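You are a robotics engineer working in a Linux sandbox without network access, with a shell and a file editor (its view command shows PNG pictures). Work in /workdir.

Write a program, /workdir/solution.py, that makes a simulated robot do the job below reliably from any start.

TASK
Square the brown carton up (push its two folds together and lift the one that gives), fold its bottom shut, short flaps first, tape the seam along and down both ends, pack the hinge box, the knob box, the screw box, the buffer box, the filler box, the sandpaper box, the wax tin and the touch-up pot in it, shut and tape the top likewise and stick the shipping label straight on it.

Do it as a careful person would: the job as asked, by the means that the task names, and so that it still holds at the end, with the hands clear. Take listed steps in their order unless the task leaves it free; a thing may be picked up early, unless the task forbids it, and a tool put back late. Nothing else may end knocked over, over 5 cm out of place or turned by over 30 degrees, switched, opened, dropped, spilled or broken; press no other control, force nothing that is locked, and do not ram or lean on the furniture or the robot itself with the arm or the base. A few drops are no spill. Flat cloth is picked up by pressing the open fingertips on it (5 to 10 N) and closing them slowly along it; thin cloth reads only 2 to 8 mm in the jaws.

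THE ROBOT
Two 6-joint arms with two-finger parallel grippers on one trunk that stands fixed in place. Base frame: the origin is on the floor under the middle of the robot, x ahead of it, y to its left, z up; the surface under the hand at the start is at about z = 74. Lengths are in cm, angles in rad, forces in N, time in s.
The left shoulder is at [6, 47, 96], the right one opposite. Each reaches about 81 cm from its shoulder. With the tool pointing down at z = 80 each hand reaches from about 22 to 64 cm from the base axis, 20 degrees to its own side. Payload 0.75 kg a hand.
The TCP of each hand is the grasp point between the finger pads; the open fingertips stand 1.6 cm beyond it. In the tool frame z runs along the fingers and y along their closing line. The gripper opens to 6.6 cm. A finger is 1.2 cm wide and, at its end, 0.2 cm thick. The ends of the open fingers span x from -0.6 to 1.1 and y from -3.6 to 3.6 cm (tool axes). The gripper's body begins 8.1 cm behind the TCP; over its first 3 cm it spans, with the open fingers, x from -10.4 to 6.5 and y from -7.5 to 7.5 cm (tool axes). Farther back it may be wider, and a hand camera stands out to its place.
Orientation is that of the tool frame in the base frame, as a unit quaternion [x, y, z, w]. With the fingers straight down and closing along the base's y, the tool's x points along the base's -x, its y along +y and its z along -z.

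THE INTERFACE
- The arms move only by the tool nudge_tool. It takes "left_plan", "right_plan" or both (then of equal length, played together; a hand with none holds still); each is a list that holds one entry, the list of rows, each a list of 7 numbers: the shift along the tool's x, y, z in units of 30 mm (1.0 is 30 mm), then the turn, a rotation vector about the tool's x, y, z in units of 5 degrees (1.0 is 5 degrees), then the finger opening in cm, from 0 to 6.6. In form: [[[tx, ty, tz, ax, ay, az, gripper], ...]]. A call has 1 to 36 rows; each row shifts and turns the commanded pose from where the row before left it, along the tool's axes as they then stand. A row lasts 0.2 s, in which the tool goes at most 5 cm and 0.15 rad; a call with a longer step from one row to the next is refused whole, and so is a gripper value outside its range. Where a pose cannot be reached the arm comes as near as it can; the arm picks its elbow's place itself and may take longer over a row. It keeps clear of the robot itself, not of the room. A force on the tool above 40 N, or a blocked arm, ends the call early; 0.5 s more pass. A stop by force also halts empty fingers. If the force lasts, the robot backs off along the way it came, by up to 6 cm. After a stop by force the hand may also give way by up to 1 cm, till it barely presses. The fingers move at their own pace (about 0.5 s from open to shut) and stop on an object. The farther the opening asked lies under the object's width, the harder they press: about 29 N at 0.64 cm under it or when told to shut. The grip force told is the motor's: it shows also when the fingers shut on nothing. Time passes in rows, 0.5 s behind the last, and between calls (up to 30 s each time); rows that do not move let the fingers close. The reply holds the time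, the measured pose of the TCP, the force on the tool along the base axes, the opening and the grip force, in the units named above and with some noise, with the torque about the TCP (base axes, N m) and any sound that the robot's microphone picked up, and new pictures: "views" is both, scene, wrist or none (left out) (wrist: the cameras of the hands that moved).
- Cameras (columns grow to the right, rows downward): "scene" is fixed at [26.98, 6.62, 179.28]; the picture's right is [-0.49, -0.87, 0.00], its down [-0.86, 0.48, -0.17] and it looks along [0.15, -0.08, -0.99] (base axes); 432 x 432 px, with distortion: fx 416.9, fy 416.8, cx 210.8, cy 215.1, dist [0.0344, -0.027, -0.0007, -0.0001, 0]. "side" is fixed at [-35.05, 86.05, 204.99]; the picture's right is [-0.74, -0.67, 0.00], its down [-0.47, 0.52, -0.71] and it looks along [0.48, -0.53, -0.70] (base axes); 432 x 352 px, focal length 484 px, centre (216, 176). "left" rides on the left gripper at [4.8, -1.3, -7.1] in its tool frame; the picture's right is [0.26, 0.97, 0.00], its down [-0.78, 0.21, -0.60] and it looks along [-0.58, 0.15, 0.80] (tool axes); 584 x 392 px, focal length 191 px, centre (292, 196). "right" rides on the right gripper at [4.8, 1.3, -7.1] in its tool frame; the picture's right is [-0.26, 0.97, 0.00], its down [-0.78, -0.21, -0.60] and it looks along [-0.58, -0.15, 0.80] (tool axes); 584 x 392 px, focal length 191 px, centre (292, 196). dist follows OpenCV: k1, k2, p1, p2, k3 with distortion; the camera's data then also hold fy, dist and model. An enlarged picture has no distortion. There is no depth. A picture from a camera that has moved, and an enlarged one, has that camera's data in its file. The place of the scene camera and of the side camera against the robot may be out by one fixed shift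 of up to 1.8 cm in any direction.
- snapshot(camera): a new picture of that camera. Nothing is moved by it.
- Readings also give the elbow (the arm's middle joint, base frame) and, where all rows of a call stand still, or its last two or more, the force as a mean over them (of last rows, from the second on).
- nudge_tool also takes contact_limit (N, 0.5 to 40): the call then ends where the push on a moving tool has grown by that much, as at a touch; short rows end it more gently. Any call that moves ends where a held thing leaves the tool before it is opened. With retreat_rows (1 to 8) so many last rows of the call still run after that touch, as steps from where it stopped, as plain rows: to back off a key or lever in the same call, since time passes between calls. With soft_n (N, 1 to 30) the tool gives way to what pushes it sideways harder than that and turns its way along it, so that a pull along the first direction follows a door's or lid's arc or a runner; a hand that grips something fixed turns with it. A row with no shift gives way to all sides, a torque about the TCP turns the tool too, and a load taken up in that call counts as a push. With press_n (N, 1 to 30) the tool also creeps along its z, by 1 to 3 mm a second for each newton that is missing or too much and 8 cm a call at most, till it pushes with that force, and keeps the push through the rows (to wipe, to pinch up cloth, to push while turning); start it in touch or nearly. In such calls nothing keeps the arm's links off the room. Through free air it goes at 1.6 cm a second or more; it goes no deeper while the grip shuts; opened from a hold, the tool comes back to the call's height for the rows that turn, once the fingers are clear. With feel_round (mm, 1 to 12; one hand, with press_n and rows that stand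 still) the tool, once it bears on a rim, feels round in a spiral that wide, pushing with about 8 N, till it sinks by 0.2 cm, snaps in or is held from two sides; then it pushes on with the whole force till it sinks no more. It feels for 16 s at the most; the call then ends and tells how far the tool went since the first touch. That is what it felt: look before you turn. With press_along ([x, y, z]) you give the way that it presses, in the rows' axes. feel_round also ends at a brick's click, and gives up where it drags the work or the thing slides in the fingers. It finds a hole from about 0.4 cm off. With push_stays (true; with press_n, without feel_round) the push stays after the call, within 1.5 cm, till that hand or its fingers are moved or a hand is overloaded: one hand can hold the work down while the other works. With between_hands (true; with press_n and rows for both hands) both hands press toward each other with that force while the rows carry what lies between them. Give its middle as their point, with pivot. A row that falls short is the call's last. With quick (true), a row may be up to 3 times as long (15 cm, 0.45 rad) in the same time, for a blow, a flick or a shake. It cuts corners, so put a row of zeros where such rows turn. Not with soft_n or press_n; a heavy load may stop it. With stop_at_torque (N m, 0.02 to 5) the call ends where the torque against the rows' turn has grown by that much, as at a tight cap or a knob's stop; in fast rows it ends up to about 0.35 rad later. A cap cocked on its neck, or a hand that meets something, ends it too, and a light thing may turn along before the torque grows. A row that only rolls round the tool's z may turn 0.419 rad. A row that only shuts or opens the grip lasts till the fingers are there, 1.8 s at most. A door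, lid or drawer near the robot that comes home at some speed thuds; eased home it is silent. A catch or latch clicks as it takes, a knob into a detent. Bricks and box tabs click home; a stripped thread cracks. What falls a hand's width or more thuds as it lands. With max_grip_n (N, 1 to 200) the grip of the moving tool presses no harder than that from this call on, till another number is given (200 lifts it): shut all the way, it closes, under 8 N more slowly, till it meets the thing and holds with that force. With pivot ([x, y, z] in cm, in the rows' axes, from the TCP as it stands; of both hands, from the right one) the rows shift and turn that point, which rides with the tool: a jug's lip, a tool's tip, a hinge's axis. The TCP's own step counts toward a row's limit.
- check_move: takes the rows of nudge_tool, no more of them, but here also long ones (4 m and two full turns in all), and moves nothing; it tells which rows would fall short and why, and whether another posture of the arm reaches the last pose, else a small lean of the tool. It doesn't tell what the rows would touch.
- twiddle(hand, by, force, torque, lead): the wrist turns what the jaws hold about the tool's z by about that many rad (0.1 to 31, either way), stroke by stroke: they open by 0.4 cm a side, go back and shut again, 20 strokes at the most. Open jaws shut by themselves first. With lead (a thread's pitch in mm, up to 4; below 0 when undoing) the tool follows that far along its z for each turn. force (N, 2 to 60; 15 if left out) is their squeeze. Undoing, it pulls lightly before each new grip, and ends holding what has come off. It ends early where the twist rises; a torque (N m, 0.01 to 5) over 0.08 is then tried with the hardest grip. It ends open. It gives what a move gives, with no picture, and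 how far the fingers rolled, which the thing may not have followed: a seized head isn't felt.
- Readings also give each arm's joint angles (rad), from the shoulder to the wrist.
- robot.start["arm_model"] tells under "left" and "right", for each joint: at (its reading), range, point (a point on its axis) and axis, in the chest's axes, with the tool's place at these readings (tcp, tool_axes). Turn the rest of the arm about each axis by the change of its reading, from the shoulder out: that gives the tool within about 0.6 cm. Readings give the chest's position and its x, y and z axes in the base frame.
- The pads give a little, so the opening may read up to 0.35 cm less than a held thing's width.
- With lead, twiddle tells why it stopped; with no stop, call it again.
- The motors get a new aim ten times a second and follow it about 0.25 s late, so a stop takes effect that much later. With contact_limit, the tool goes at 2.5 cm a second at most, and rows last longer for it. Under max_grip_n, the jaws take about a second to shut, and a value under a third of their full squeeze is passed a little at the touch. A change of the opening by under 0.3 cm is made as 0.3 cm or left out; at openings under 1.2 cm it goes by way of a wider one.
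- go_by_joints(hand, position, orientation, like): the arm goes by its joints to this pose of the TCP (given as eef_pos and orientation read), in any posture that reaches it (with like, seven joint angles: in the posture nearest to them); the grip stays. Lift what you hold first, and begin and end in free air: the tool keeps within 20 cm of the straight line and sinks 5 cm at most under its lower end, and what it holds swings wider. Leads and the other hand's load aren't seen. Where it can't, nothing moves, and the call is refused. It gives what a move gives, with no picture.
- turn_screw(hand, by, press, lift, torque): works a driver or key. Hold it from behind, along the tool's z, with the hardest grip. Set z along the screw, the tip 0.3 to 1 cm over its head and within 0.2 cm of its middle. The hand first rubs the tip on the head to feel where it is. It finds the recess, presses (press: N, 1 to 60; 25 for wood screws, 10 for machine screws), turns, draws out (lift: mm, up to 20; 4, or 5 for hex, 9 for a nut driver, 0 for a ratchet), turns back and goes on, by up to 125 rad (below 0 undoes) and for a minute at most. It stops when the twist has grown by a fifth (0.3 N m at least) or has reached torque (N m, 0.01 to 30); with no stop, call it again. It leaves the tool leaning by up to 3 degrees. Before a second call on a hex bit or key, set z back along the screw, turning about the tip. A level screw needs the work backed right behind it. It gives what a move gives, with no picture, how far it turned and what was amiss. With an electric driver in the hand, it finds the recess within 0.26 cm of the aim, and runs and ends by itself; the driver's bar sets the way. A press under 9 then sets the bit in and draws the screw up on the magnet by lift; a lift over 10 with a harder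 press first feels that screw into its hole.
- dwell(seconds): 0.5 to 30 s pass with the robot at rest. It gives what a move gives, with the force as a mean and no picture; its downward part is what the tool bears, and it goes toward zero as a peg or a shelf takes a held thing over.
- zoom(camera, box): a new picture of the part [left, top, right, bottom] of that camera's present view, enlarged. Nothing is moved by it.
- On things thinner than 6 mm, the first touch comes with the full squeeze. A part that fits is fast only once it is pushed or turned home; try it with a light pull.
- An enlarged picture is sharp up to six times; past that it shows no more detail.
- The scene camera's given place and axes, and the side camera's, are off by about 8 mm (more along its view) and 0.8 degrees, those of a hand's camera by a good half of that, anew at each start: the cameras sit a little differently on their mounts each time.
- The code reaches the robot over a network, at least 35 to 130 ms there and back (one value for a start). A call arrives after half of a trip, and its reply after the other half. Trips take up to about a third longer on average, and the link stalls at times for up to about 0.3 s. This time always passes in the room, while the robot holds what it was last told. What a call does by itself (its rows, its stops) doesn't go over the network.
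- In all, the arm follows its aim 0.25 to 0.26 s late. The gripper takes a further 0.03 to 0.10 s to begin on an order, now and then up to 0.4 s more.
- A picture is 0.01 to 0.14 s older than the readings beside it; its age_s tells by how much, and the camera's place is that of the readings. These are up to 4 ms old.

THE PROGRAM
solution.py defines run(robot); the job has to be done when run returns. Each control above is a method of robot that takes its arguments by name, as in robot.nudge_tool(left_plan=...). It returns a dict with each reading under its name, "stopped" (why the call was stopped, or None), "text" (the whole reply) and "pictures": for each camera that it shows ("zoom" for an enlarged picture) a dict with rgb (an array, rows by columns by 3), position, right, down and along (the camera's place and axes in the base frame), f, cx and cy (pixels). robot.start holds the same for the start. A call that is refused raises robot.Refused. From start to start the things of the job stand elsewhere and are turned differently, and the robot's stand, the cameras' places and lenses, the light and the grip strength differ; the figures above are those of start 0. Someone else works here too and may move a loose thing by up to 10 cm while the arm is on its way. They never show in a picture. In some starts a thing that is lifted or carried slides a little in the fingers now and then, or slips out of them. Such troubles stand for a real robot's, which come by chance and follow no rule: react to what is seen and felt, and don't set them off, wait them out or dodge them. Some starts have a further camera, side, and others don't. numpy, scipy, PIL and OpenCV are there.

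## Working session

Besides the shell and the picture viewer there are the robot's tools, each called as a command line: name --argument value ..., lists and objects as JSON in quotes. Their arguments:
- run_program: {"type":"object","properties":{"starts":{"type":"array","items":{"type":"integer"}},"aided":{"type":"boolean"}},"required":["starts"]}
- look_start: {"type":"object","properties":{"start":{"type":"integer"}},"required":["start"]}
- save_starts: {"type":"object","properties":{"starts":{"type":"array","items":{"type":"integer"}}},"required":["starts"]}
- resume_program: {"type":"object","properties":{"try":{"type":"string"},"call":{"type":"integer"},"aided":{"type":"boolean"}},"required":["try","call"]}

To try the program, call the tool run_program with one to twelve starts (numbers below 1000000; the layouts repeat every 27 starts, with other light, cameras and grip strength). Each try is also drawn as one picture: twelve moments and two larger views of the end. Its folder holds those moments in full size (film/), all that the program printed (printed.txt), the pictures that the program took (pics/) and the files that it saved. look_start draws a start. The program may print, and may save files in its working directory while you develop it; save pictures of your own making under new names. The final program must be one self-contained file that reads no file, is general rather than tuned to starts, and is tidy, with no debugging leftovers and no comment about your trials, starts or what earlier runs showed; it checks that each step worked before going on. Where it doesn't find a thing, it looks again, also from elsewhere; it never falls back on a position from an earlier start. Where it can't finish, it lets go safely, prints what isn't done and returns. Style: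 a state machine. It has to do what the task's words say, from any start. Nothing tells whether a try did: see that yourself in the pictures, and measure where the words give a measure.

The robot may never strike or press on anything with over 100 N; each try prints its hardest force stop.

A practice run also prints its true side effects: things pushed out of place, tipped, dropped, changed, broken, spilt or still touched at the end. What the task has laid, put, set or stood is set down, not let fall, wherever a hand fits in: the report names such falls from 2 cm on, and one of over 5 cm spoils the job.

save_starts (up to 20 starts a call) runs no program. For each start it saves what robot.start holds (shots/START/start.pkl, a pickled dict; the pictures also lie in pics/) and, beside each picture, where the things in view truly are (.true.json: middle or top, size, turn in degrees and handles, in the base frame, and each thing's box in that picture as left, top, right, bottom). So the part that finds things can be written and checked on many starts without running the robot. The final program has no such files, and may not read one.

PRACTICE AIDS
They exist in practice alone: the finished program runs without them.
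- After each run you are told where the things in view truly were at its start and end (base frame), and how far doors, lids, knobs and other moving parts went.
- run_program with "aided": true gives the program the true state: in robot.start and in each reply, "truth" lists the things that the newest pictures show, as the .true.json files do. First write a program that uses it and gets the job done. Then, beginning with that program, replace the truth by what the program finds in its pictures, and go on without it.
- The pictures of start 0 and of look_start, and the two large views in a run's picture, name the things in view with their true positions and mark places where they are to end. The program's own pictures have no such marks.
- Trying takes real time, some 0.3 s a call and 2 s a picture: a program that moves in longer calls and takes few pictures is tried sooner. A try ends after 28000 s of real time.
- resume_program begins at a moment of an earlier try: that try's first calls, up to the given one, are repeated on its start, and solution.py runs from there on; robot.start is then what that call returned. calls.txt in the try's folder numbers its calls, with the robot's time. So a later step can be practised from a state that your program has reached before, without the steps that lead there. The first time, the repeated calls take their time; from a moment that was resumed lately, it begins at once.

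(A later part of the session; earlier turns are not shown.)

```bash
cd /workdir && ls && wc -l src/*.py && cat mk.sh st.sh lg.sh && cat src/dev.py
```

```text
__pycache__
ba.py
cal.py
dry.py
ed.py
exp
extra.pkl
geo.py
h1.py
lag.py
lag2.py
lag3.py
lay.py
lg.py
lg.sh
mk.sh
pics
rect.py
res.py
runs
shots
solution.py
src
src_c9
st.sh
start0
t_cal.py
t_vis.py
tools.py
tv.py
v
   389 src/a_base.py
   144 src/b_shapes.py
   427 src/c_vision.py
   522 src/d_plan.py
   206 src/dev.py
   766 src/e_job.py
    38 src/kin.py
    31 src/x0.py
  2523 total
#!/bin/bash
cat src/[a-e]_*.py src/dev.py "$@" > solution.py; python3 -m py_compile solution.py
#!/bin/bash
# st.sh runprefix : one-line-ish summary of each start
for d in runs/$1*_start*; do echo "== $d"; grep -E "^STATE|^TROUBLE|^FAIL|^END|NOTE|CARTON|GUN|STOWED|SEARCH|WARN|ROUTE${2:+|$2}" $d/log.txt | sed 's/np.float64//g; s/ (the readings are.*//' | awk '/^STATE/{printf "%s%s@%s",(p?" ":""),$2,$3;p=1;next}{if(p)print "";p=0;print}END{if(p)print ""}' | cut -c1-${3:-210}; done
#!/bin/bash
# lg.sh runprefix start from-pattern
f=$(ls -d runs/$1*_start$2 | tail -1)/log.txt
awk "/${3:-STATE}/{f=1} f" $f | grep -v "^END" | cut -c1-${4:-190} | head -${5:-60}


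# ---- development helpers
import pickle, time, os, sys, types, traceback, copy
_mod=types.ModuleType('devmod'); sys.modules['devmod']=_mod
for _k,_v in list(globals().items()):
    if isinstance(_v,type) and _v.__module__==__name__: _v.__module__='devmod'; setattr(_mod,_k,_v)
np.set_printoptions(precision=2,suppress=True,linewidth=250)
DRY=os.environ.get('DRY')
LOG=open('log.txt','w',buffering=1)
def say(*a): print(re.sub(r'\[ +','[',re.sub(r'(?<=\S) +',' ',' '.join(map(str,a)))),file=LOG)
NAMES={'flat carton':'brown carton','tape gun':'red tape gun'}
class Rec:
    def __init__(s,robot):
        s.r=robot; s.start=robot.start; s.Refused=robot.Refused; s.n=0; s.truth={}; s.see(robot.start); s.clock=0
    def see(s,r):
        s.clock=r.get('clock',getattr(s,'clock',0))
        for t in r.get('truth') or []: s.truth[t['name']]=dict(t,n=s.n)
    def __getattr__(s,name):
        if name.startswith('__'): raise AttributeError
        f=getattr(s.r,name)
        def g(**k):
            r=f(**k); s.n+=1; s.see(r); return r
        return g
def logged(name,show):
    f=globals()[name]
    def g(*a,**k):
        t=time.time(); r=f(*a,**k); say('  PLAN',name,show(r,*a),'%.1fs'%(time.time()-t)); return r
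    globals()[name]=g
logged('plan_squaring',lambda r,*a:'%.2f slide %s shift %s x %s stop %s fork %s'%(r[0],(a[0].inv()@r[1].blank).p[:2],r[1].shift,r[1].x,r[1].stop_style,r[1].lead_style))
logged('plan_standing',lambda r,*a:'%.2f lift %s early %s yaw %s swing %.0f'%(r[0],r[1].lift,r[1].early,r[1].goal.values[2],np.degrees(np.arcsin(-r[1].pinch.R[1,2]))))
logged('plan_gun_grip',lambda r,*a:'off %.0f'%r.gap(GUN_GRIP)[1])
logged('plan_tape_start',lambda r,*a:r)
logged('plan_label',lambda r,*a:'%.2f %s'%r)
logged('plan_packing',lambda r,i,pk,f,pl,o:'%s %.2f %s %s at %s best pick %.2f'%(i.name,r[0],r[1] and tuple(r[1]),r[2],np.round(pl,1),pk[0][0] if pk else -9))
logged('pick_options',lambda r,i,*a:'%s %s %d'%(i.name,i.pose.p[:2].round(),len(r)))
logged('plan_setting_aside',lambda r,i,*a:'%s %.2f %s %s -> %s'%(i.name,r[0],r[1] and tuple(r[1]),i.pose.p[:2].round(),r[2] and r[2].p[:2]))
_route=route
def route(arm,goal,obstacles):
    t=time.time(); p=_route(arm,goal,obstacles)
    c=[clearance(arm_points(arm.hand,q,arm.grip,arm.load),obstacles) for q in p]; k=int(np.argmin(c))
    if c[k]<.7 or time.time()-t>2:
        P=arm_points(arm.hand,p[k],arm.grip,arm.load); say('  ROUTE',arm.hand,'room %.1f at %d/%d'%(c[k],k,len(p)),min(obstacles,key=lambda o:o.distance(P).min()).name,'%.1fs'%(time.time()-t))
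    return p
class DevMotion(Motion):
    job=None
    def trace(s,paths,**o):
        w=[]
        for h,p in paths.items():
            p=np.array(p); sl=[slack(q) for q in p]; k=int(np.argmin(sl))
            if sl[k]<2 or p[:,2].max()>164: w.append('%s slack %.0f at %d/%d q=%s'%(h,sl[k],k,len(p),np.round(p[k])))
            if np.abs(p[:,4]).min()<8 and sys._getframe(1).f_code.co_name=='move': w.append('%s singular %.0f'%(h,np.abs(p[:,4]).min()))
        if DRY and sys._getframe(1).f_code.co_name=='move':
            n=len(p); low={}; j=s.job; W=j.obstacles(j.carton,j.blank)+[BENCH_TOP] if j.state not in('pack','take_label') else j.obstacles()
            for k in range(0,n):
                pts={h:arm_points(h,paths[h][k] if h in paths else a.q,a.grip,a.load if j.state=='tape' else None) for h,a in s.arms.items()}
                for h in paths:
                    for B in W:
                        d=clearance(pts[h],[B])
                        if d<low.get((h,B.name),(-1.05 if B.name=='bench' and j.state in('square','open_up','clear') else .3,))[0]: low[h,B.name]=(d,k)
                if np.linalg.norm(pts[LEFT].mean(0)-pts[RIGHT].mean(0))<35:
                    d=cKDTree(pts[LEFT]).query(pts[RIGHT],distance_upper_bound=3)[0].min()
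                    if d<low.get(('hands',''),(1.2,))[0]: low['hands','']=(d,k)
            w+=['%s/%s %.1f at %d/%d'%(*key,*v,n) for key,v in low.items()]
        if w: say('  WARN',where(),'; '.join(w))
        return super().trace(paths,**o)
    def play(s,commands,**o):
        if DRY:
            for h in commands:
                a=s.arms[h]; a.joints=a.aim.copy(); a.command=commands[h][-1]; a.reported=forward(h,a.joints); a.opening=a.grip
            s.robot.n+=1; s.robot.clock+=.2*len(commands[h])+.6; s.heard.update(['rip','snap']); return
        r=super().play(commands,**o); t=''
        for h in commands:
            a=s.arms[h]; t+=' %s %s e%s F%s g%.1f'%(h[0],np.round(a.tip,1),np.round(a.pose.p-a.goal.p,1),np.round(a.force).astype(int),a.opening)
        extra=[l for l in s.reply['text'].split('\n') if not re.match(r'(left|right)_(eef_pos|orientation|force|wrist_torque|opening|gripper_force|joint angles|elbow|mean force):|chest|clock|stops so|(left|right) joints allow',l)]
        say(s.robot.n,'%.0f'%s.reply['clock'],where(),t,*extra)
        if any('heard' in l and not re.fullmatch(r'heard: (rip|snap)',l) for l in extra) or r: say('  NOTE',s.robot.n,where(),*extra)
        return r
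def where():
    f=sys._getframe(1); skip=('play','trace','move','go','push','travel','where','swing','jaws','roll','carry','look_at','view_carton')
    while f.f_code.co_name in skip: f=f.f_back
    return '%s:%d'%(f.f_code.co_name,f.f_lineno)
class DevJob(Job):
    state=''
    def __init__(s,robot):
        super().__init__(Rec(robot)); s.motion=DevMotion(s.robot); s.arms=s.motion.arms; s.motion.job=s
    def true(s,name,fresh=12):
        t=s.robot.truth.get(NAMES.get(name,name)); return t if t and t['n']>=s.robot.n-fresh else None
    def err(s,thing):
        t=s.true(thing.name,30)
        if not t or thing.pose is None: return '?'
        yaw=t['yaw']+90*(thing.name in('flat carton','shipping label'))
        return '%s %.0f'%(np.round(thing.pose.p[:2]-t['centre'][:2],1),wrap(thing.yaw-yaw,90 if 'knob' in thing.name else 180)*(not getattr(thing,'round',0)))
    def carton_truth(s,c):
        t=s.true('brown carton')
        if not t: return '?'
        T={k[13:]:v['now'] for k,v in s.robot.truth.items() if 'now' in v and v['n']>=s.robot.n-12}
        w=[f(T[k]) for k,f in(('right wall',float),('left wall',float),('back wall',lambda v:180-v)) if k in T]
        front=c.panels()[2]; mid=(front[0]+front[1])/2; mid=mid-c.top.R[:,2]*HIGH
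        if c.stance==UPRIGHT: mid=c.top@vec(WIDE,0,-HIGH)
        m='top' if c.stance==UPRIGHT else 'bottom'; order=('back','front') if c.stance==UPRIGHT else ('front','back')
        return 'err %s yaw %.0f tilt %s wall %s/%.0f flaps %s / %s'%(np.round(mid-t['centre'],1),wrap(c.values[2]-t['yaw']-90,180),t['tilt'],w[:1],90-c.shear,[T.get('%s %s flap'%(k,m)) for k in('right','left',*order)],np.round(c.flaps))
    def keep(s,tag,views,*more):
        with open('views.pkl','ab') as f:
            out=[]
            for v in views:
                u=copy.copy(v); u.colours=None; u.arm=copy.copy(v.arm); u.rgb=cv2.imencode('.png',v.rgb)[1]; out.append(u)
            pickle.dump((tag,s.robot.n,out,more,s.robot.truth),f)
    def save(s):
        d={k:v for k,v in vars(s).items() if k not in('robot','motion')}
        if s.clutter is not None:
            if not os.path.exists('clutter.pkl'): pickle.dump(s.clutter,open('clutter.pkl','wb'))
            d.pop('clutter'); d['fixed']=[b for b in s.fixed if b is not s.clutter]
        with open('state.pkl','ab') as f: pickle.dump((s.robot.n,d),f)
    def restore(s,run,n):
        f=open('/workdir/runs/%s/state.pkl'%run,'rb')
        while 1:
            k,d=pickle.load(f)
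            if k==n: break
        vars(s).update(d); s.motion.arms=s.arms; s.robot.n=n; s.clutter=pickle.load(open('/workdir/runs/%s/clutter.pkl'%run,'rb'))
        s.fixed.append(s.clutter)
        if 'clock' in s.robot.start: s.motion.take(s.robot.start)
    def search(s,thing,views,near=None):
        before=thing.pose; r=super().search(thing,views,near)
        if before is not None: say('  SEARCH',thing.name,r,before.p[:2],'->',thing.pose.p[:2],s.err(thing))
        return r
    def follow(s,thing,views):
        before=thing.pose; m=refit(views,thing)[1]; r=super().follow(thing,views)
        say('  SEE',thing.name,r,'m%.2f'%m,'moved %.1f'%thing.pose.gap(before)[0],'err',s.err(thing))
        if len(views)<9 or thing is s.blank: s.keep('follow',views,thing)
        return r
    def check_stowed(s,item,hand):
        super().check_stowed(item,hand); t=s.true(item.name)
        say('  STOWED',item.name,s.packed[item.name].p,'true',t and (np.round(s.carton.foot.inv()@t['centre'],1),wrap(t['yaw']-s.carton.values[2]-90,180).round(),t['tilt']))
    def squeeze(s):
        F=super().squeeze(); L,R=s.arms.values(); say('  SQUEEZE %.0f %.2f'%(F,np.linalg.norm(L.tip-R.tip)-np.linalg.norm(L.goal.ahead(TIP).p-R.goal.ahead(TIP).p))); return F
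JOB=[None]
_fit_carton=fit_carton
def fit_carton(views,guesses,loose=(12,12,12,12)):
    j=JOB[0]; t=time.time(); c,m=_fit_carton(views,guesses,loose); say('  CARTON',j.state,c.stance,len(views),'m%.2f'%m,np.round(c.values[:3],1),j.carton_truth(c),'%.1fs'%(time.time()-t))
    j.keep('carton',views,guesses,loose,c); return c,m
_fit_hanging_gun=fit_hanging_gun
def fit_hanging_gun(views,gun,tool,hanging):
    j=JOB[0]; h,m=_fit_hanging_gun(views,gun,tool,hanging); t=j.true('tape gun'); G=tool@h.inv(); N=tool@hanging.inv(); e=''
    if t:
        d=unit(np.array(t['centre'])-t['handles'][0]); z=unit(G.R[:,2]-d*(d@G.R[:,2])); T=Pose(t['centre'],axes(z,turn(z,-10.36)@d)); C=j.carton.top.R
        e='roller err %s nominal err %s'%((G@ROLLER-T@ROLLER)@C,(N@ROLLER-T@ROLLER)@C)
    say('  GUN m%.2f'%m,len(views),h.p-hanging.p,'%.1f'%h.gap(hanging)[1],e); j.keep('gun',views,gun,tool,h); return h,m
class DryJob(DevJob):
    def survey(s):
        import json,glob
        T={t['name']:t for f in glob.glob('/workdir/shots/%s/pics/*.true.json'%DRY) for t in json.load(open(f))['things']}
        T.update(pickle.load(open('/workdir/extra.pkl','rb')).get(int(DRY),{}))
        c=T['brown carton']; s.blank.pose=K=on_table(*c['centre'][:2],wrap(c['yaw']+90,180))
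        g=T.get('red tape gun'); s.gun.pose=on_table(*g['centre'][:2],g['yaw']) if g else on_table(max(K.p[0],40)+5,K.p[1]-41+min(0,5-heading(K.R[:,0]))*.2,10)
        l=T['shipping label']; s.label.pose=on_table(*l['centre'][:2],l['yaw']+90)
        for n,i in s.items.items(): i.pose=on_table(*T[n]['centre'][:2],T[n]['yaw'])
        r=[t for n,t in T.items() if n=='end rail'][0]['centre']; dx=5*(int(DRY) in(6,15)); y=r[1]
        C=s.clutter=Clutter.__new__(Clutter); cells=np.moveaxis(np.indices(C.CELLS),0,-1)+C.low
        front=max(69+dx,max(i.pose.p[0] for i in s.items.values() if abs(i.pose.p[1]-y+35)<24)+3.3)
        B=[Block('',Pose((45.5+dx,y,74)),(10,4.5,4)),Block('',Pose((30.5+dx,y+4,74)),(2.2,7.5,3)),Block('',Pose((front+15,y-38,74)),(15,20,40)),Block('',Pose((45+dx,y+25,74)),(9,14,4))]+[Block('',Pose((x+dx,y,74)),(1.5,2.8,21)) for x in(39,45.5,52)]
        solid=np.min([b.distance(cells) for b in B],axis=0)<0
        C.field=np.float32(ndimage.distance_transform_edt(~solid)-ndimage.distance_transform_edt(solid))-.5
        C.inland=ndimage.distance_transform_edt((cells[:,:,0,0]>22+dx)&(cells[:,:,0,1]>y-97))
        s.choose_workplace(); s.fixed.append(C)
        for h,a in s.arms.items(): a.joints=postures(h,SURVEY[-1][h==RIGHT])[0][0]; a.aim=a.joints.copy()
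        return 'clear'
    def see(s,*hands): return [None]
    def locate(s,thing,views=()): pass
    def holds(s,*a): return True
    def squeeze(s): return 22
    def gives(s,plan,h):
        a=np.r_[0:31:5]; s.push(left=list(map(plan.stop,a)),right=list(map(plan.lead,a))); return True
    def check_stowed(s,*a): pass
    def save(s): pass
if DRY:
    def fit_carton(views,guesses,loose=None):
        if len(views)<2: say('  WARN',JOB[0].state,'views',len(views))
        return guesses[0],1
    def fit_hanging_gun(views,gun,tool,hanging):
        if len(views)<2: say('  WARN gun views',len(views))
        return hanging,1
    def refit(views,thing): return thing.pose,1
RESUME={}
STOP_AT=os.environ.get("STOP")
def run(robot):
    job=JOB[0]=(DryJob if DRY else DevJob)(robot); job.state='survey'
    k=int(re.search(r'start(\d+)',os.getcwd()).group(1)) if not DRY else 0
    if k in RESUME and not DRY: job.restore(*RESUME[k])
    visits=Counter()
    try:
        while job.state not in('done',STOP_AT):
            visits[job.state]+=1
            if visits[job.state]>min(MOST_VISITS.get(job.state,6),PATIENCE if job.state=='recover' else 99):
                job.state='done' if job.state=='give_up' else 'give_up'; continue
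            job.save(); say('STATE',job.state,job.robot.n,'t %.0f'%job.robot.clock)
            try: job.state=getattr(job,job.state)()
            except (Trouble,robot.Refused) as e:
                say('TROUBLE',job.state,job.robot.n,e,[f.lineno for f in traceback.extract_tb(e.__traceback__)[1:3]])
                if DRY: raise
                job.robot.snapshot(camera='scene'); job.state=job.state if job.state=='give_up' else 'recover'
    except Exception as e:
        say('FAIL',job.state,job.robot.n,repr(e),'' if isinstance(e,Trouble) else traceback.format_exc())
    if not DRY: job.robot.snapshot(camera='scene')
    say('END',job.state,job.robot.n,'t %.0f'%job.robot.clock,job.undone)
PATIENCE=5
```

```bash
cd /workdir && cat src/e_job.py
```

```text
# ---------------------------------------------------------------- hands and eyes

FOUND = 0.35


class Worker:
    """Knows what stands where, looks again when needed, and moves the arms clear of it all."""

    def __init__(self, robot):
        self.robot, self.motion = robot, Motion(robot)
        self.arms = self.motion.arms
        self.blank, self.gun, self.label, self.items = Blank(), Gun(), Label(), make_items()
        self.on_bench = [self.blank, self.gun, self.label, *self.items.values()]
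        self.fixed, self.packed = [STAND], {}
        self.carton = self.clutter = None

    def obstacles(self, *without):
        things = [thing for thing in (*self.on_bench, self.carton) if thing is not None and thing not in without]
        blocks = self.fixed + [block for thing in things for block in thing.blocks()]
        if self.carton not in without:
            blocks += [Block.around(name, self.carton.foot @ pose, self.items[name].shapes[0] * vec(0.6, 0.4, 0.7))
                       for name, pose in self.packed.items()]
        return blocks

    def go(self, **options):
        stopped = self.motion.move(**options)
        if stopped:
            raise Trouble(stopped)

    def push(self, speed=1.0, **options):
        self.go(speed=speed, free=False, **options)

    def jaws(self, **openings):
        if self.motion.jaws(rows=4, **openings):
            self.motion.jaws(rows=3, **openings)

    def travel(self, hand, pose, grip=None, posture=0):
        """Goes to the pose by a free way."""
        arm, other = self.arms[hand], self.arms[LEFT if hand == RIGHT else RIGHT]
        arm.grip = arm.grip if grip is None else grip
        path = route(arm, postures(hand, pose)[0][posture], self.obstacles() + arm_blocks(other) + [BENCH_TOP])
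        stopped = self.motion.trace({hand: path}, free=arm.load is None)
        if stopped:
            raise Trouble(stopped)

    def park(self, *hands):
        for hand in hands:
            if self.arms[hand].goal.gap(PARKED[hand])[0] > 1:
                self.travel(hand, PARKED[hand], OPEN)

    def draw_back(self, hand):
        """Takes the hand out of a tight place by the freest short way."""
        arm, obstacles = self.arms[hand], self.obstacles() + [BENCH_TOP]

        def room(pose):
            q = inverse(hand, pose, arm.q)
            return clearance(arm_points(hand, q, arm.grip, arm.load), obstacles) + min(slack(q), 0)

        for _ in range(3):
            here = arm.pose
            if room(here) < 2.5:
                ways = [here.ahead(-back) + up * EZ for back, up in ((0, 6), (3, 4), (5, 1))]
                self.motion.move(**{hand: max(ways, key=lambda pose: room(pose) + room(here.toward(pose, 0.5)))}, speed=1.5, free=False)

    def see(self, *hands):
        """New views of these hands' cameras; follows up loose things that have left their places."""
        views = [View(self.arms[hand], self.robot.snapshot(camera=hand)["pictures"][hand]) for hand in hands]
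        for thing in self.on_bench:
            middle = thing.pose @ (thing.mark + patch(-1, 1, -1, 1))
            if any((view.colour_at(middle) == BENCH).mean() > 0.7 for view in views):
                self.search(thing, views, thing.pose.p)
        return views

    def look_at(self, hand, target, eyes):
        other = self.arms[LEFT if hand == RIGHT else RIGHT]
        merit, pose = vantage(self.arms[hand], target, eyes, self.obstacles() + arm_blocks(other) + [BENCH_TOP])
        if merit < 0:
            return []
        self.travel(hand, pose, OPEN)
        return self.see(hand)

    def search(self, thing, views, near=None):
        others = [other for other in self.on_bench if other.pose and other not in (thing, self.blank) and thing is not self.blank]
        pose, match = find_thing(views, thing, others, near)
        if match > FOUND:
            thing.pose = pose
        return match > FOUND

    def follow(self, thing, views):
        """Measures the thing anew in these views; tells whether they show it near its place."""
        pose, match = refit(views, thing)
        if match > FOUND + 0.1 and pose.gap(thing.pose)[0] < 2.5:
            thing.pose = pose
            return True
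        return self.search(thing, views, thing.pose.p)

    def locate(self, thing, views=()):
        """Finds the thing: in these views, else from above its last place, else all over the bench."""
        views = list(views)
        if views and self.follow(thing, views):
            return
        free = [hand for hand in SIDE if self.arms[hand].load is None]
        target = thing.pose @ thing.mark
        for hand in sorted(free, key=lambda hand: np.linalg.norm(shoulder(hand) - target)):
            views += self.look_at(hand, target, eyes_above(hand, target, 32))
            self.park(hand)
            if self.follow(thing, views):
                return
        for hand, x, y in product(free, (35, 55), (35, 10, -15)):
            target = vec(x, -y * SIDE[hand], TABLE)
            views += self.look_at(hand, target, eyes_above(hand, target, 34))
            if y == -15:
                self.park(hand)
        if not self.search(thing, views):
            raise Trouble(f"the {thing.name} is nowhere to be seen")

    def view_carton(self, hands, leans):
        target = self.carton.points().mean(axis=0)
        views = []
        for hand, lean in product(hands, leans):
            home = heading(shoulder(hand) - target)
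            views += self.look_at(hand, target, [target + rz(home + aside) @ ry(lean) @ EZ * distance
                                                 for aside in (-25, 0, 25) for distance in (34, 38)])
        return views

    def measure_carton(self, *guesses, hands=tuple(SIDE), loose=(12, 12, 12, 12)):
        """Looks at the carton, which should be about like one of the guesses."""
        self.carton = guesses[0]
        views = self.view_carton(hands, (28, 52))
        found, match = fit_carton(views, guesses, loose)
        if match < 0.6:
            views += self.view_carton(hands, (40, 65))
            found, match = fit_carton(views, [near for guess in guesses for near in guess.around()], loose)
        if match < 0.5:
            raise Trouble("the carton does not look as it should")
        self.carton = found
        return views

    def holds(self, hand, least, most):
        return least < self.arms[hand].opening < most


# ---------------------------------------------------------------- the job

class Job(Worker):
    """The state machine: each state is a method that does one step, checks it and names the next state."""

    def __init__(self, robot):
        super().__init__(robot)
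        self.work = self.packing = self.gun_home = self.hanging = self.taken = self.label_swing = None
        self.filled, self.moved, self.lost = set(), set(), []
        self.pinching = False
        self.undone = ["squaring the carton", "shutting the bottom", "taping the bottom", "turning the carton over",
                       "packing", "shutting the top", "taping the top", "labelling"]

    def tick(self, step):
        step = step.format("top" if self.carton.stance == UPRIGHT else "bottom")
        if step in self.undone:
            self.undone.remove(step)

    def survey(self):
        """Calibrates the arms by their cameras and finds everything on the bench."""
        views = []
        for rise, aside in ((0, 0), (4, 10), (8, -10)):
            for poses in SURVEY:
                goals = {hand: postures(hand, Pose(pose.p + rise * EZ, rz(aside * SIDE[hand]) @ pose.R))[0][0]
                         for hand, pose in zip(SIDE, poses)}
                self.motion.swing(**goals, views="wrist")
                views += [View(arm, self.motion.reply["pictures"][hand]) for hand, arm in self.arms.items()]
            calibration = Calibration(views)
            missing = [thing.name for thing in self.on_bench if not self.search(thing, views)]
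            if calibration.agreeing > 300 and not missing:
                calibration.lower(np.median([seeming_rise(views, item) for item in self.items.values()]))
                missing = [thing.name for thing in self.on_bench if not self.follow(thing, views)]
                if not missing:
                    break
        else:
            raise Trouble("the cameras do not show " + (", ".join(missing) or "enough"))
        self.clutter = Clutter(views, self.on_bench)
        self.fixed.append(self.clutter)
        self.choose_workplace()
        return "clear"

    def choose_workplace(self):
        """The carton is taped and packed where both arms reach best, as far as the bench's edge allows."""
        edge = 35 - self.clutter.margin(np.array([(35, -6, TABLE)]))[0]
        ahead = np.clip(edge - 23.5, 0, 3)
        self.work, self.packing = on_table(35.3 + ahead, -8, 55), on_table(33 + ahead, -5, 8)
        self.gun_home = self.gun.pose

    def clear(self):
        """Sets aside the goods that are in the way and slides the flat carton to where there is room to square it."""
        busy = needed_room(self.work, self.packing)
        goods = [item for item in self.items.values() if clearance(busy, item.blocks()) > 0.9]
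        plan = plan_squaring(self.blank.pose, 0, self.obstacles(self.blank, *self.items.values()), goods, True)[1]
        self.make_room(plan.room())
        if plan.blank.gap(self.blank.pose)[0] < 1.5:
            return "open_up"
        hand, (first, last) = plan_sliding(self.blank.pose, plan.blank, self.obstacles(self.blank))
        self.park(LEFT if hand == RIGHT else RIGHT)
        self.travel(hand, first + 7 * EZ, 5)
        self.push(**{hand: [first + 2.5 * EZ, first, last, last + 3 * EZ]})
        self.blank.pose = plan.blank
        self.go(**{hand: last + 16 * EZ})
        self.locate(self.blank, self.see(hand))
        return "clear"

    def make_room(self, *more):
        busy = np.vstack([needed_room(self.work, self.packing), *more])
        for _ in range(10):
            blocking = [item for item in self.items.values() if item in self.on_bench and clearance(busy, item.blocks()) < 0.9]
            if not blocking:
                return
            self.set_aside(blocking, *more)

    def set_aside(self, items, *busy):
        """Moves the one of these items that is best to take to a free place."""
        busy = np.vstack([needed_room(self.work, self.packing), *busy, self.gun_home @ patch(-22, 12, -12, 9),
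                          self.label.pose @ patch(-20, 0, -7, 7)])
        if self.blank in self.on_bench:
            busy = np.vstack([busy, self.blank.pose @ patch(-16, 16, FOLD_C - 8, FOLD_A + 4)])
        plans = [(plan_setting_aside(item, busy, self.clutter, self.obstacles(item)), item) for item in items]
        (_, pick, place), item = max(plans, key=lambda plan: plan[0][0])
        if pick is None:
            raise Trouble(f"there is no way to set the {item.name} aside")
        if self.pick(item, *pick):
            self.put_down(item, pick.hand, place @ item_grip(item, pick.pitch), place)
            return item

    def pick(self, item, hand, pitch, yaw, lean):
        """Takes the item up; tells False if it is not where the plan had it."""
        arm, grip, planned = self.arms[hand], item_grip(item, pitch, yaw, lean), item.pose
        self.park(LEFT if hand == RIGHT else RIGHT)
        self.travel(hand, item.pose @ grip + HOVER * EZ, wide_for(item, 2.2 + abs(wrap(yaw, 90)) / 20 * (not item.round)))
        self.motion.settle(hand)
        self.locate(item, self.see(hand))
        if item.round:
            item.pose = Pose(item.pose.p, planned.R)
        cm, degrees = item.pose.gap(planned)
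        if cm > 1.5 or degrees > 10 or arm.goal.gap(planned @ grip + HOVER * EZ)[0] > 1:
            return False
        grasp = item.pose @ grip
        self.go(**{hand: [grasp + 4.5 * EZ, grasp]}, speed=1.3)
        self.motion.settle(hand, tries=1)
        self.jaws(**{hand: 0})
        if not self.holds(hand, item.width - 0.9, max(item.width, item.length if item.length < 6 else 0) + 0.6):
            raise Trouble(f"the fingers missed the {item.name}")
        self.on_bench.remove(item)
        self.taken = item, hand, grasp
        arm.load = item_grip(item, pitch).inv() @ item.shapes[0]
        self.push(**{hand: grasp + HOVER * EZ}, speed=1.5)
        return True

    def let_go(self, item, hand, spare):
        if not self.holds(hand, item.width - 1.2, OPEN):
            raise Trouble(f"the {item.name} slipped out")
        self.arms[hand].load = self.taken = None
        self.jaws(**{hand: wide_for(item, spare)})

    def put_down(self, item, hand, release, place):
        self.travel(hand, release + HOVER * EZ)
        self.motion.settle(hand)
        self.push(**{hand: release + 0.1 * EZ}, speed=1.2)
        self.let_go(item, hand, 2.2)
        item.pose = place
        self.on_bench.append(item)
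        self.push(**{hand: release + HOVER * EZ}, speed=2)
        self.locate(item, self.see(hand))

    def meet_folds(self, plan):
        self.travel(RIGHT, plan.lead_way()[0], plan.gap)
        self.travel(LEFT, plan.stop_way()[0], 0)
        self.motion.settle(LEFT, RIGHT)

    def open_up(self):
        """Pushes the flat carton's two folds together and lifts the right one, which gives."""
        planned = self.blank.pose
        plan = plan_squaring(planned, 0, self.obstacles(self.blank))[1]
        self.meet_folds(plan)
        self.locate(self.blank, self.see(LEFT, RIGHT))
        if max(self.blank.pose.gap(planned)[0] - 1.5, self.blank.pose.gap(planned)[1] - 4) > 0:
            return "clear"
        plan.blank = self.blank.pose
        beside = {LEFT: plan.stop_way()[1], RIGHT: plan.lead_way()[1]}
        self.push(**{hand: pose + 2 * EZ for hand, pose in beside.items()}, speed=1.5)
        self.push(**{hand: pose + -0.6 * EZ for hand, pose in beside.items()}, speed=0.5)
        bench = {hand: arm.tip[2] for hand, arm in self.arms.items()}
        for lower, higher in ((0, 0), (0, 0.12), (0.1, -0.1), (-0.1, 0.05), (0.15, 0.2)):
            if self.gives(plan, {LEFT: bench[LEFT] + plan.CREASES[LEFT] - lower, RIGHT: bench[RIGHT] + plan.CREASES[RIGHT] + higher}):
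                self.on_bench.remove(self.blank)
                return self.bend(plan, 30)
        self.push(**{hand: pose + 7 * EZ for hand, pose in beside.items()}, speed=2)
        raise Trouble("the flat carton does not give")

    def gives(self, plan, heights):
        """Squeezes the folds with the fingertips at these heights and lifts; lets go again unless the folds come closer."""
        left, right = self.arms.values()
        plan.heights = {hand: height - TABLE for hand, height in heights.items()}
        for out in (1.3, 0.9, 0.6, 0.3, 0):
            self.push(left=plan.stop(0, out), right=plan.lead(0, out))
            for hand, arm in self.arms.items():
                plan.heights[hand] += 0.7 * (heights[hand] - arm.tip[2]) * (out < 1)
        self.push(left=plan.stop(0), right=plan.lead(0), speed=0.5)
< truncated lines 306-451 >
...self.obstacles(self.gun))
        self.travel(RIGHT, planned @ grip + 13 * EZ, 5)
        self.locate(self.gun, self.see(RIGHT))
        if max(self.gun.pose.gap(planned)[0] - 2, self.gun.pose.gap(planned)[1] - 8) > 0:
            return "fetch_gun"
        grasp = self.gun.pose @ grip
        self.travel(RIGHT, grasp + 6 * EZ, 5)
        self.motion.settle(RIGHT)
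        self.go(right=grasp, speed=1.2)
        self.jaws(right=0)
        if not self.holds(RIGHT, 1.6, 3):
            raise Trouble("the fingers missed the tape gun")
        self.on_bench.remove(self.gun)
        self.taken = self.gun, RIGHT, self.gun_home @ grip
        arm.load = GUN_HANGING.inv() @ GUN
        self.push(right=[grasp + self.gun.pose.R @ vec(-4, 0, up) for up in (12, 18)], speed=1.2)
        self.travel(RIGHT, gun_at(self.carton.top, -18, -3 * (self.carton.stance == BOTTOM_UP), -25) @ GUN_HANGING)
        self.motion.settle(RIGHT)
        self.hanging = self.measure_gun()
        return "tape"

    def measure_gun(self):
        tool = self.arms[RIGHT].pose
        target = tool @ GUN_HANGING.inv() @ ((ROLL + ROLLER) / 2)
        views = self.see(RIGHT) + self.look_at(LEFT, target, [target + self.carton.top.R @ vec(x, 30, z) for x in (0, 10) for z in (8, 16)])
        hanging, match = fit_hanging_gun(views, self.gun, tool, GUN_HANGING)
        if match < FOUND or hanging.gap(GUN_HANGING)[1] > 20:
            raise Trouble("the tape gun does not hang right")
        return hanging

    def tape(self):
        """Rolls the tape up one end wall, along the seam and down the other; each length is heard to leave the roll."""
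        top, left, heard = self.carton.top, self.arms[LEFT], self.motion.heard
        heard.clear()

        def roll(*way, speed=0.8):
            self.push(right=[gun_at(top, *step) @ self.hanging for step in way], speed=speed, spin=5)

        def stick(count, y, z, lean, normal, depth):
            for more, along in ((0, 0), (0.4, 0), (0.9, 0), (1.4, 0), (1, 0.8), (1, -0.7), (2, 0)):
                roll((*(vec(y, z) - vec(*normal) * (depth + more) + vec(normal[1], -normal[0]) * along), lean))
                if heard["rip"] >= count:
                    return depth + min(more, 0.5)
            raise Trouble("the tape does not stick")

        self.travel(LEFT, seam_holder(top, 10), OPEN)
        self.push(left=seam_holder(top, -1.8))
        lean = plan_tape_start(top, self.obstacles(self.carton))
        roll((-17, -2, lean), (-15.3, -3.8, lean), speed=2)
        depth = stick(1, -13.6, -3.8, lean, (-1, 0), 1.3)
        roll((-14, -3, lean), (-14, -0.7, lean))
        stick(2, -13.6, -0.7, lean, (-1, 0), depth)
        roll((-14.5, 0, lean + 5), (-14.5, 3.3, -20), (-10.8, 3.3, -15), speed=1.4)
        depth = 1.2
        for k in range(TAPE_CELLS - 4):
            if k == 5:
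                self.go(left=[left.goal + 5 * EZ, left.goal + top.R @ vec(3, 2, 7), long_pusher(top, LEFT, 90, 3, 3)])
                self.push(left=long_pusher(top, LEFT, 90, -2.8, 3))
            depth = stick(3 + k, -10.8 + 2.7 * k, 1.5, -15 + 0.47 * k * k, (0, 1), depth)
        roll((11.5, 2.5, 25), (15, 2.5, 50), (14.7, -0.7, 58), speed=1.4)
        depth = stick(TAPE_CELLS - 1, 13.6, -0.7, 58, (1, 0), 1.3)
        roll((13.8, -1, 58), (13.8, -3.6, 58))
        depth = stick(TAPE_CELLS, 13.6, -3.6, 58, (1, 0), depth)
        for lean in (45, 38, 30, 22):
            roll((13.6 - depth, -3.8, lean))
            if heard["snap"]:
                break
        else:
            raise Trouble("the tape does not tear off")
        roll((16, -4, lean), (16, 4, 20), speed=1.5)
        self.carton = self.carton.folded(90, 90, 90, 90)
        self.tick("taping the {}")
        self.push(left=[left.goal + 5 * EZ, left.goal + vec(-3, 16, 14)], right=[gun_at(top, 8, 6, 10) @ self.hanging], speed=3)
        return "return_gun"

    def return_gun(self):
        """Lays the gun back; it turns level again as it comes down."""
        self.park(LEFT)
        grasp = self.taken[2]
        self.travel(RIGHT, grasp + 17 * EZ)
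        self.push(right=[grasp + 11.5 * EZ, grasp])
        self.arms[RIGHT].load = self.taken = None
        self.jaws(right=5)
        self.gun.pose = self.gun_home
        self.on_bench.append(self.gun)
        self.push(right=grasp + 13 * EZ, speed=2.5)
        self.locate(self.gun, self.see(RIGHT))
        return "check_seam"

    def check_seam(self):
        self.measure_carton(self.carton.folded(90, 90, 88, 88), self.carton.folded(90, 90, 50, 50), loose=(0, 0, 12, 12))
        if min(self.carton.flaps[2:]) < 62:
            raise Trouble("the seam is open")
        self.carton = self.carton.folded(90, 90, 90, 90)
        return "turn_over" if self.carton.stance == BOTTOM_UP else "take_label"

    def turn_over(self):
        """Squeezes the carton between both hands, turns it upright and sets it down for packing."""
        self.make_room()
        left, right = self.arms.values()
        bottom, goal, middle, out = self.carton.top @ Pose(R=ry(180)), self.packing, Pose((0, 0, 6.5)), -0.9

        def carry(*steps, **options):
            nonlocal out
            way = [squeezers(pose, out, *style) for pose, *style in steps]
            self.push(**{hand: [poses[hand] for poses in way] for hand in SIDE}, **options)
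            strain = np.linalg.norm(left.tip - right.tip) - np.linalg.norm(left.goal.ahead(TIP).p - right.goal.ahead(TIP).p)
            out += np.clip((self.squeeze() - 18) / 60 + (strain - 2.1) / 4, -0.4, 0.4)

        for hand, pose in squeezers(bottom, 4, 1).items():
            self.travel(hand, pose + 8 * EZ, 5)
        self.go(**squeezers(bottom, 1.8, 1))
        self.motion.settle(LEFT, RIGHT)
        for _ in range(2):
            carry((bottom, 1), speed=0.8)
        lifted = bottom @ middle + 1.8 * EZ
        swung = Pose((*goal.p[:2], lifted.p[2]), goal.R @ ry(180))
        high = Pose((*goal.p[:2], TABLE + 20), swung.R)
        carry((lifted @ middle.inv(), 1))
        for parts in np.linspace(0.1, 1, 10).reshape(2, -1):
            carry(*[(lifted.toward(swung, part) @ middle.inv(), 1 - part) for part in parts], speed=1.5, spin=5)
        carry((high @ middle.inv(),), speed=1.5)
        self.carton = Carton(UPRIGHT, *goal.p[:2], heading(goal.R[:, 0]))
        for angles in np.arange(10, 181, 10).reshape(2, -1):
            carry(*[(high @ Pose(R=ry(angle)) @ middle.inv(),) for angle in angles], speed=3)
        carry((goal + 6.5 * EZ,), speed=1.5)
        for parts in np.linspace(1 / 6, 1, 6).reshape(2, -1):
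            carry(*[(goal + (6.5 - 4.5 * part) * EZ, 0, part) for part in parts], speed=1.5, spin=4)
        sag = (left.pose.p - left.goal.p + right.pose.p - right.goal.p) / 2
        carry((goal + (0.3 * EZ - sag), 0, 1), speed=0.8)
        self.push(**squeezers(goal, 1.8, 0, 1), speed=0.8)
        self.go(**squeezers(goal + 12 * EZ, 7, 0, 1))
        self.measure_carton(self.carton)
        self.tick("turning the carton over")
        return "pack"

    def squeeze(self):
        left, right = self.arms.values()
        return (left.force - right.force) @ unit(left.tip - right.tip) / 2

    def free_places(self, item):
        """The slots left for the item, each with its place in the carton; the last flat item goes on the hinge box."""
        for slot in SLOTS[item.name]:
            if slot == ON_TOP and len(self.packed) == len(self.items) - 1 and slot not in self.filled:
                x, y, _ = np.clip(self.packed["hinge box"].p, (2, -1.5, 0), (4.2, 1.5, 0))
                yield slot, (x - 0.5, y, FLOOR + self.items["hinge box"].height)
            elif slot != ON_TOP and slot not in self.filled:
                yield slot, (slot[0], slot[1] * (11.1 - item.length / 2), FLOOR)

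    def pack(self):
        """Packs the next item that can be taken well: the flat ones go under the short flaps, the tall ones between."""
        waiting = [self.items[name] for name in SLOTS if name not in self.packed]
        if not waiting:
            self.tick("packing")
            self.measure_carton(self.carton)
            return "fold_short"
        plans = []
        for item in waiting:
            obstacles, places = self.obstacles(item), list(self.free_places(item))
            picks = places and pick_options(item, obstacles)
            plans += [(*plan_packing(item, picks, self.carton.foot, place, obstacles), item, slot, place) for slot, place in places]
            if any(plan[0] > 2.5 for plan in plans):
                break
        merit, pick, style, item, slot, place = max(plans, key=lambda plan: plan[0])
        fresh = {plan[3] for plan in plans} - self.moved
        if merit < 0.5 and fresh or pick is None:
            self.moved.add(self.set_aside(fresh or waiting))
        elif self.pick(item, *pick):
            self.stow(item, pick, place, style)
            self.filled.add(slot)
        return "pack"

    def stow(self, item, pick, place, style):
        hand, foot = pick.hand, self.carton.foot
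        over, inside, release = way_into(foot, hand, place, in_slot(foot, item, place, *style) @ item_grip(item, pick.pitch))
        self.travel(hand, over)
        self.push(**{hand: inside}, speed=2)
        self.motion.settle(hand)
        self.push(**{hand: release + 0.3 * EZ}, speed=1.2)
        self.let_go(item, hand, 1.2)
        item.pose = foot @ Pose(place, rz(90))
        self.packed[item.name] = foot.inv() @ item.pose
        self.push(**{hand: [inside, over]}, speed=2)
        self.check_stowed(item, hand)

    def check_stowed(self, item, hand):
        pose, match = refit(self.see(hand), item)
        if match > FOUND:
            self.packed[item.name] = self.carton.foot.inv() @ pose

    def take_label(self):
        """Pinches the label's free end and lifts it off the feeder."""
        self.park(LEFT)
        target = self.label.pose @ self.label.mark
        self.locate(self.label, self.look_at(RIGHT, target, eyes_above(RIGHT, target, 20)))
        feeder = self.label.blocks()[:1]
        swing, pitch = plan_label(self.label.pose, self.carton.top, self.obstacles(self.label, self.carton) + feeder,
                                  self.carton.blocks())[1]
        sheet = self.label.pose + FEEDER_HIGH * EZ
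        pinch, back = label_tool(sheet, swing, pitch), sheet.R @ rz(swing) @ -EX
        self.travel(RIGHT, pinch + 3.5 * back + 6 * EZ, 2.5, 1)
        self.go(right=pinch + 3.5 * back, speed=2)
        self.motion.settle(RIGHT)
        self.go(right=pinch, speed=1)
        self.jaws(right=0)
        self.push(right=pinch + 1.5 * EZ, speed=0.6)
        self.push(right=[pinch + back + 5 * EZ, pinch + 4 * back + 12 * EZ], speed=1.2)
        self.on_bench.remove(self.label)
        self.fixed += feeder
        self.label_swing = swing
        return "lay_label"

    def lay_label(self):
        """Lowers the label's drooping far end onto the top, lays the rest after it and draws the fingers off."""
        sheet = label_place(self.carton.top)

        def tool(*step):
            return label_tool(sheet, self.label_swing, *step)

        self.push(right=tool(15, 12, 1.2), speed=2)
        self.motion.settle(RIGHT)
        self.see(RIGHT)
        self.push(right=[tool(*step) for step in LABEL_WAY[:2]], speed=1.2)
        self.push(right=[tool(*step) for step in LABEL_WAY[2:]], speed=0.6, spin=3)
        self.arms[RIGHT].grip = 1.4
        self.motion.move(right=[tool(25, 1.1)] * 3, free=False)
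        self.push(right=tool(*LABEL_OFF[0]), speed=0.5)
        self.push(right=[tool(*step) for step in LABEL_OFF[1:]], speed=1.5)
        return "press_label"

    def press_label(self):
        """Presses the label down from end to end and looks that it lies straight."""
        top = self.carton.top
        sheet = self.find_laid_label()
        self.park(LEFT)
        dabs = [sheet @ tip_at((x, 0, 0), axes(-EZ, sheet.R.T @ top.R @ -EX)) for x in (4, 0, -4)]
        self.travel(RIGHT, dabs[0] + 5 * EZ, 2.6)
        for dab in dabs:
            self.go(right=dab + 1.5 * EZ, speed=2)
            self.push(right=[dab + -1.1 * EZ] * 3, speed=0.8)
            self.push(right=dab + 1.5 * EZ)
        self.go(right=dabs[-1] + 8 * EZ)
        if abs(wrap(heading((top.inv() @ self.find_laid_label()).R[:, 1]), 90)) > 10:
            raise Trouble("the label lies askew")
        self.tick("labelling")
        return "finish"

    def find_laid_label(self):
        laid, target = Label(), self.carton.top @ vec(3, 0, 0)
        laid.pose = label_place(self.carton.top) + -FEEDER_HIGH * EZ
        pose, match = refit(self.look_at(LEFT, target, eyes_above(LEFT, target, 26)), laid)
        if match < FOUND:
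            self.on_bench.append(self.label)
            self.label_swing = None
            raise Trouble("the label is not on the carton")
        return pose + FEEDER_HIGH * EZ

    def finish(self):
        self.park(RIGHT, LEFT)
        return "done"

    def unhand(self):
        """Lays back what a hand still holds and takes both hands clear."""
        thing, holder, grasp = self.taken or (None, None, None)
        if thing and not self.holds(holder, 1.2, OPEN):
            self.arms[holder].load = self.taken = holder = None
            self.on_bench.append(thing)
            self.lost.append(thing)
        self.pinching = False
        free = [hand for hand in SIDE if hand != holder]
        self.jaws(**{hand: np.clip(round(self.arms[hand].opening + 1.2, 1), 3, OPEN) for hand in free})
        for hand in SIDE:
            self.draw_back(hand)
        self.park(*free)
        if holder and thing is self.gun:
            self.return_gun()
        elif holder:
            self.put_down(thing, holder, grasp, thing.pose)
        self.park(*SIDE)

    def recover(self):
        """After trouble: frees the hands and finds out anew where things are."""
        if self.clutter is None:
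            return "survey"
        self.unhand()
        while self.lost:
            self.locate(self.lost[0])
            self.lost.pop(0)
        if self.carton is not None:
            return "assess"
        self.locate(self.blank)
        return "clear"

    def give_up(self):
        """Lets go safely."""
        if self.clutter is not None:
            self.unhand()
        return "done"


MOST_VISITS = {"survey": 2, "clear": 12, "pack": 40, "assess": 16, "recover": 14, "fold_short": 8, "give_up": 3}


def run(robot):
    job, state, visits = Job(robot), "survey", Counter()
    while state != "done":
        visits[state] += 1
        if visits[state] > MOST_VISITS.get(state, 6):
            state = "done" if state == "give_up" else "give_up"
            continue
        try:
            state = getattr(job, state)()
        except (Trouble, robot.Refused) as trouble:
            print(f"{state}: {trouble}")
            state = state if state == "give_up" else "recover"
    print("Not done: " + ", ".join(job.undone) if job.undone else "The carton is packed, sealed and labelled.")
```

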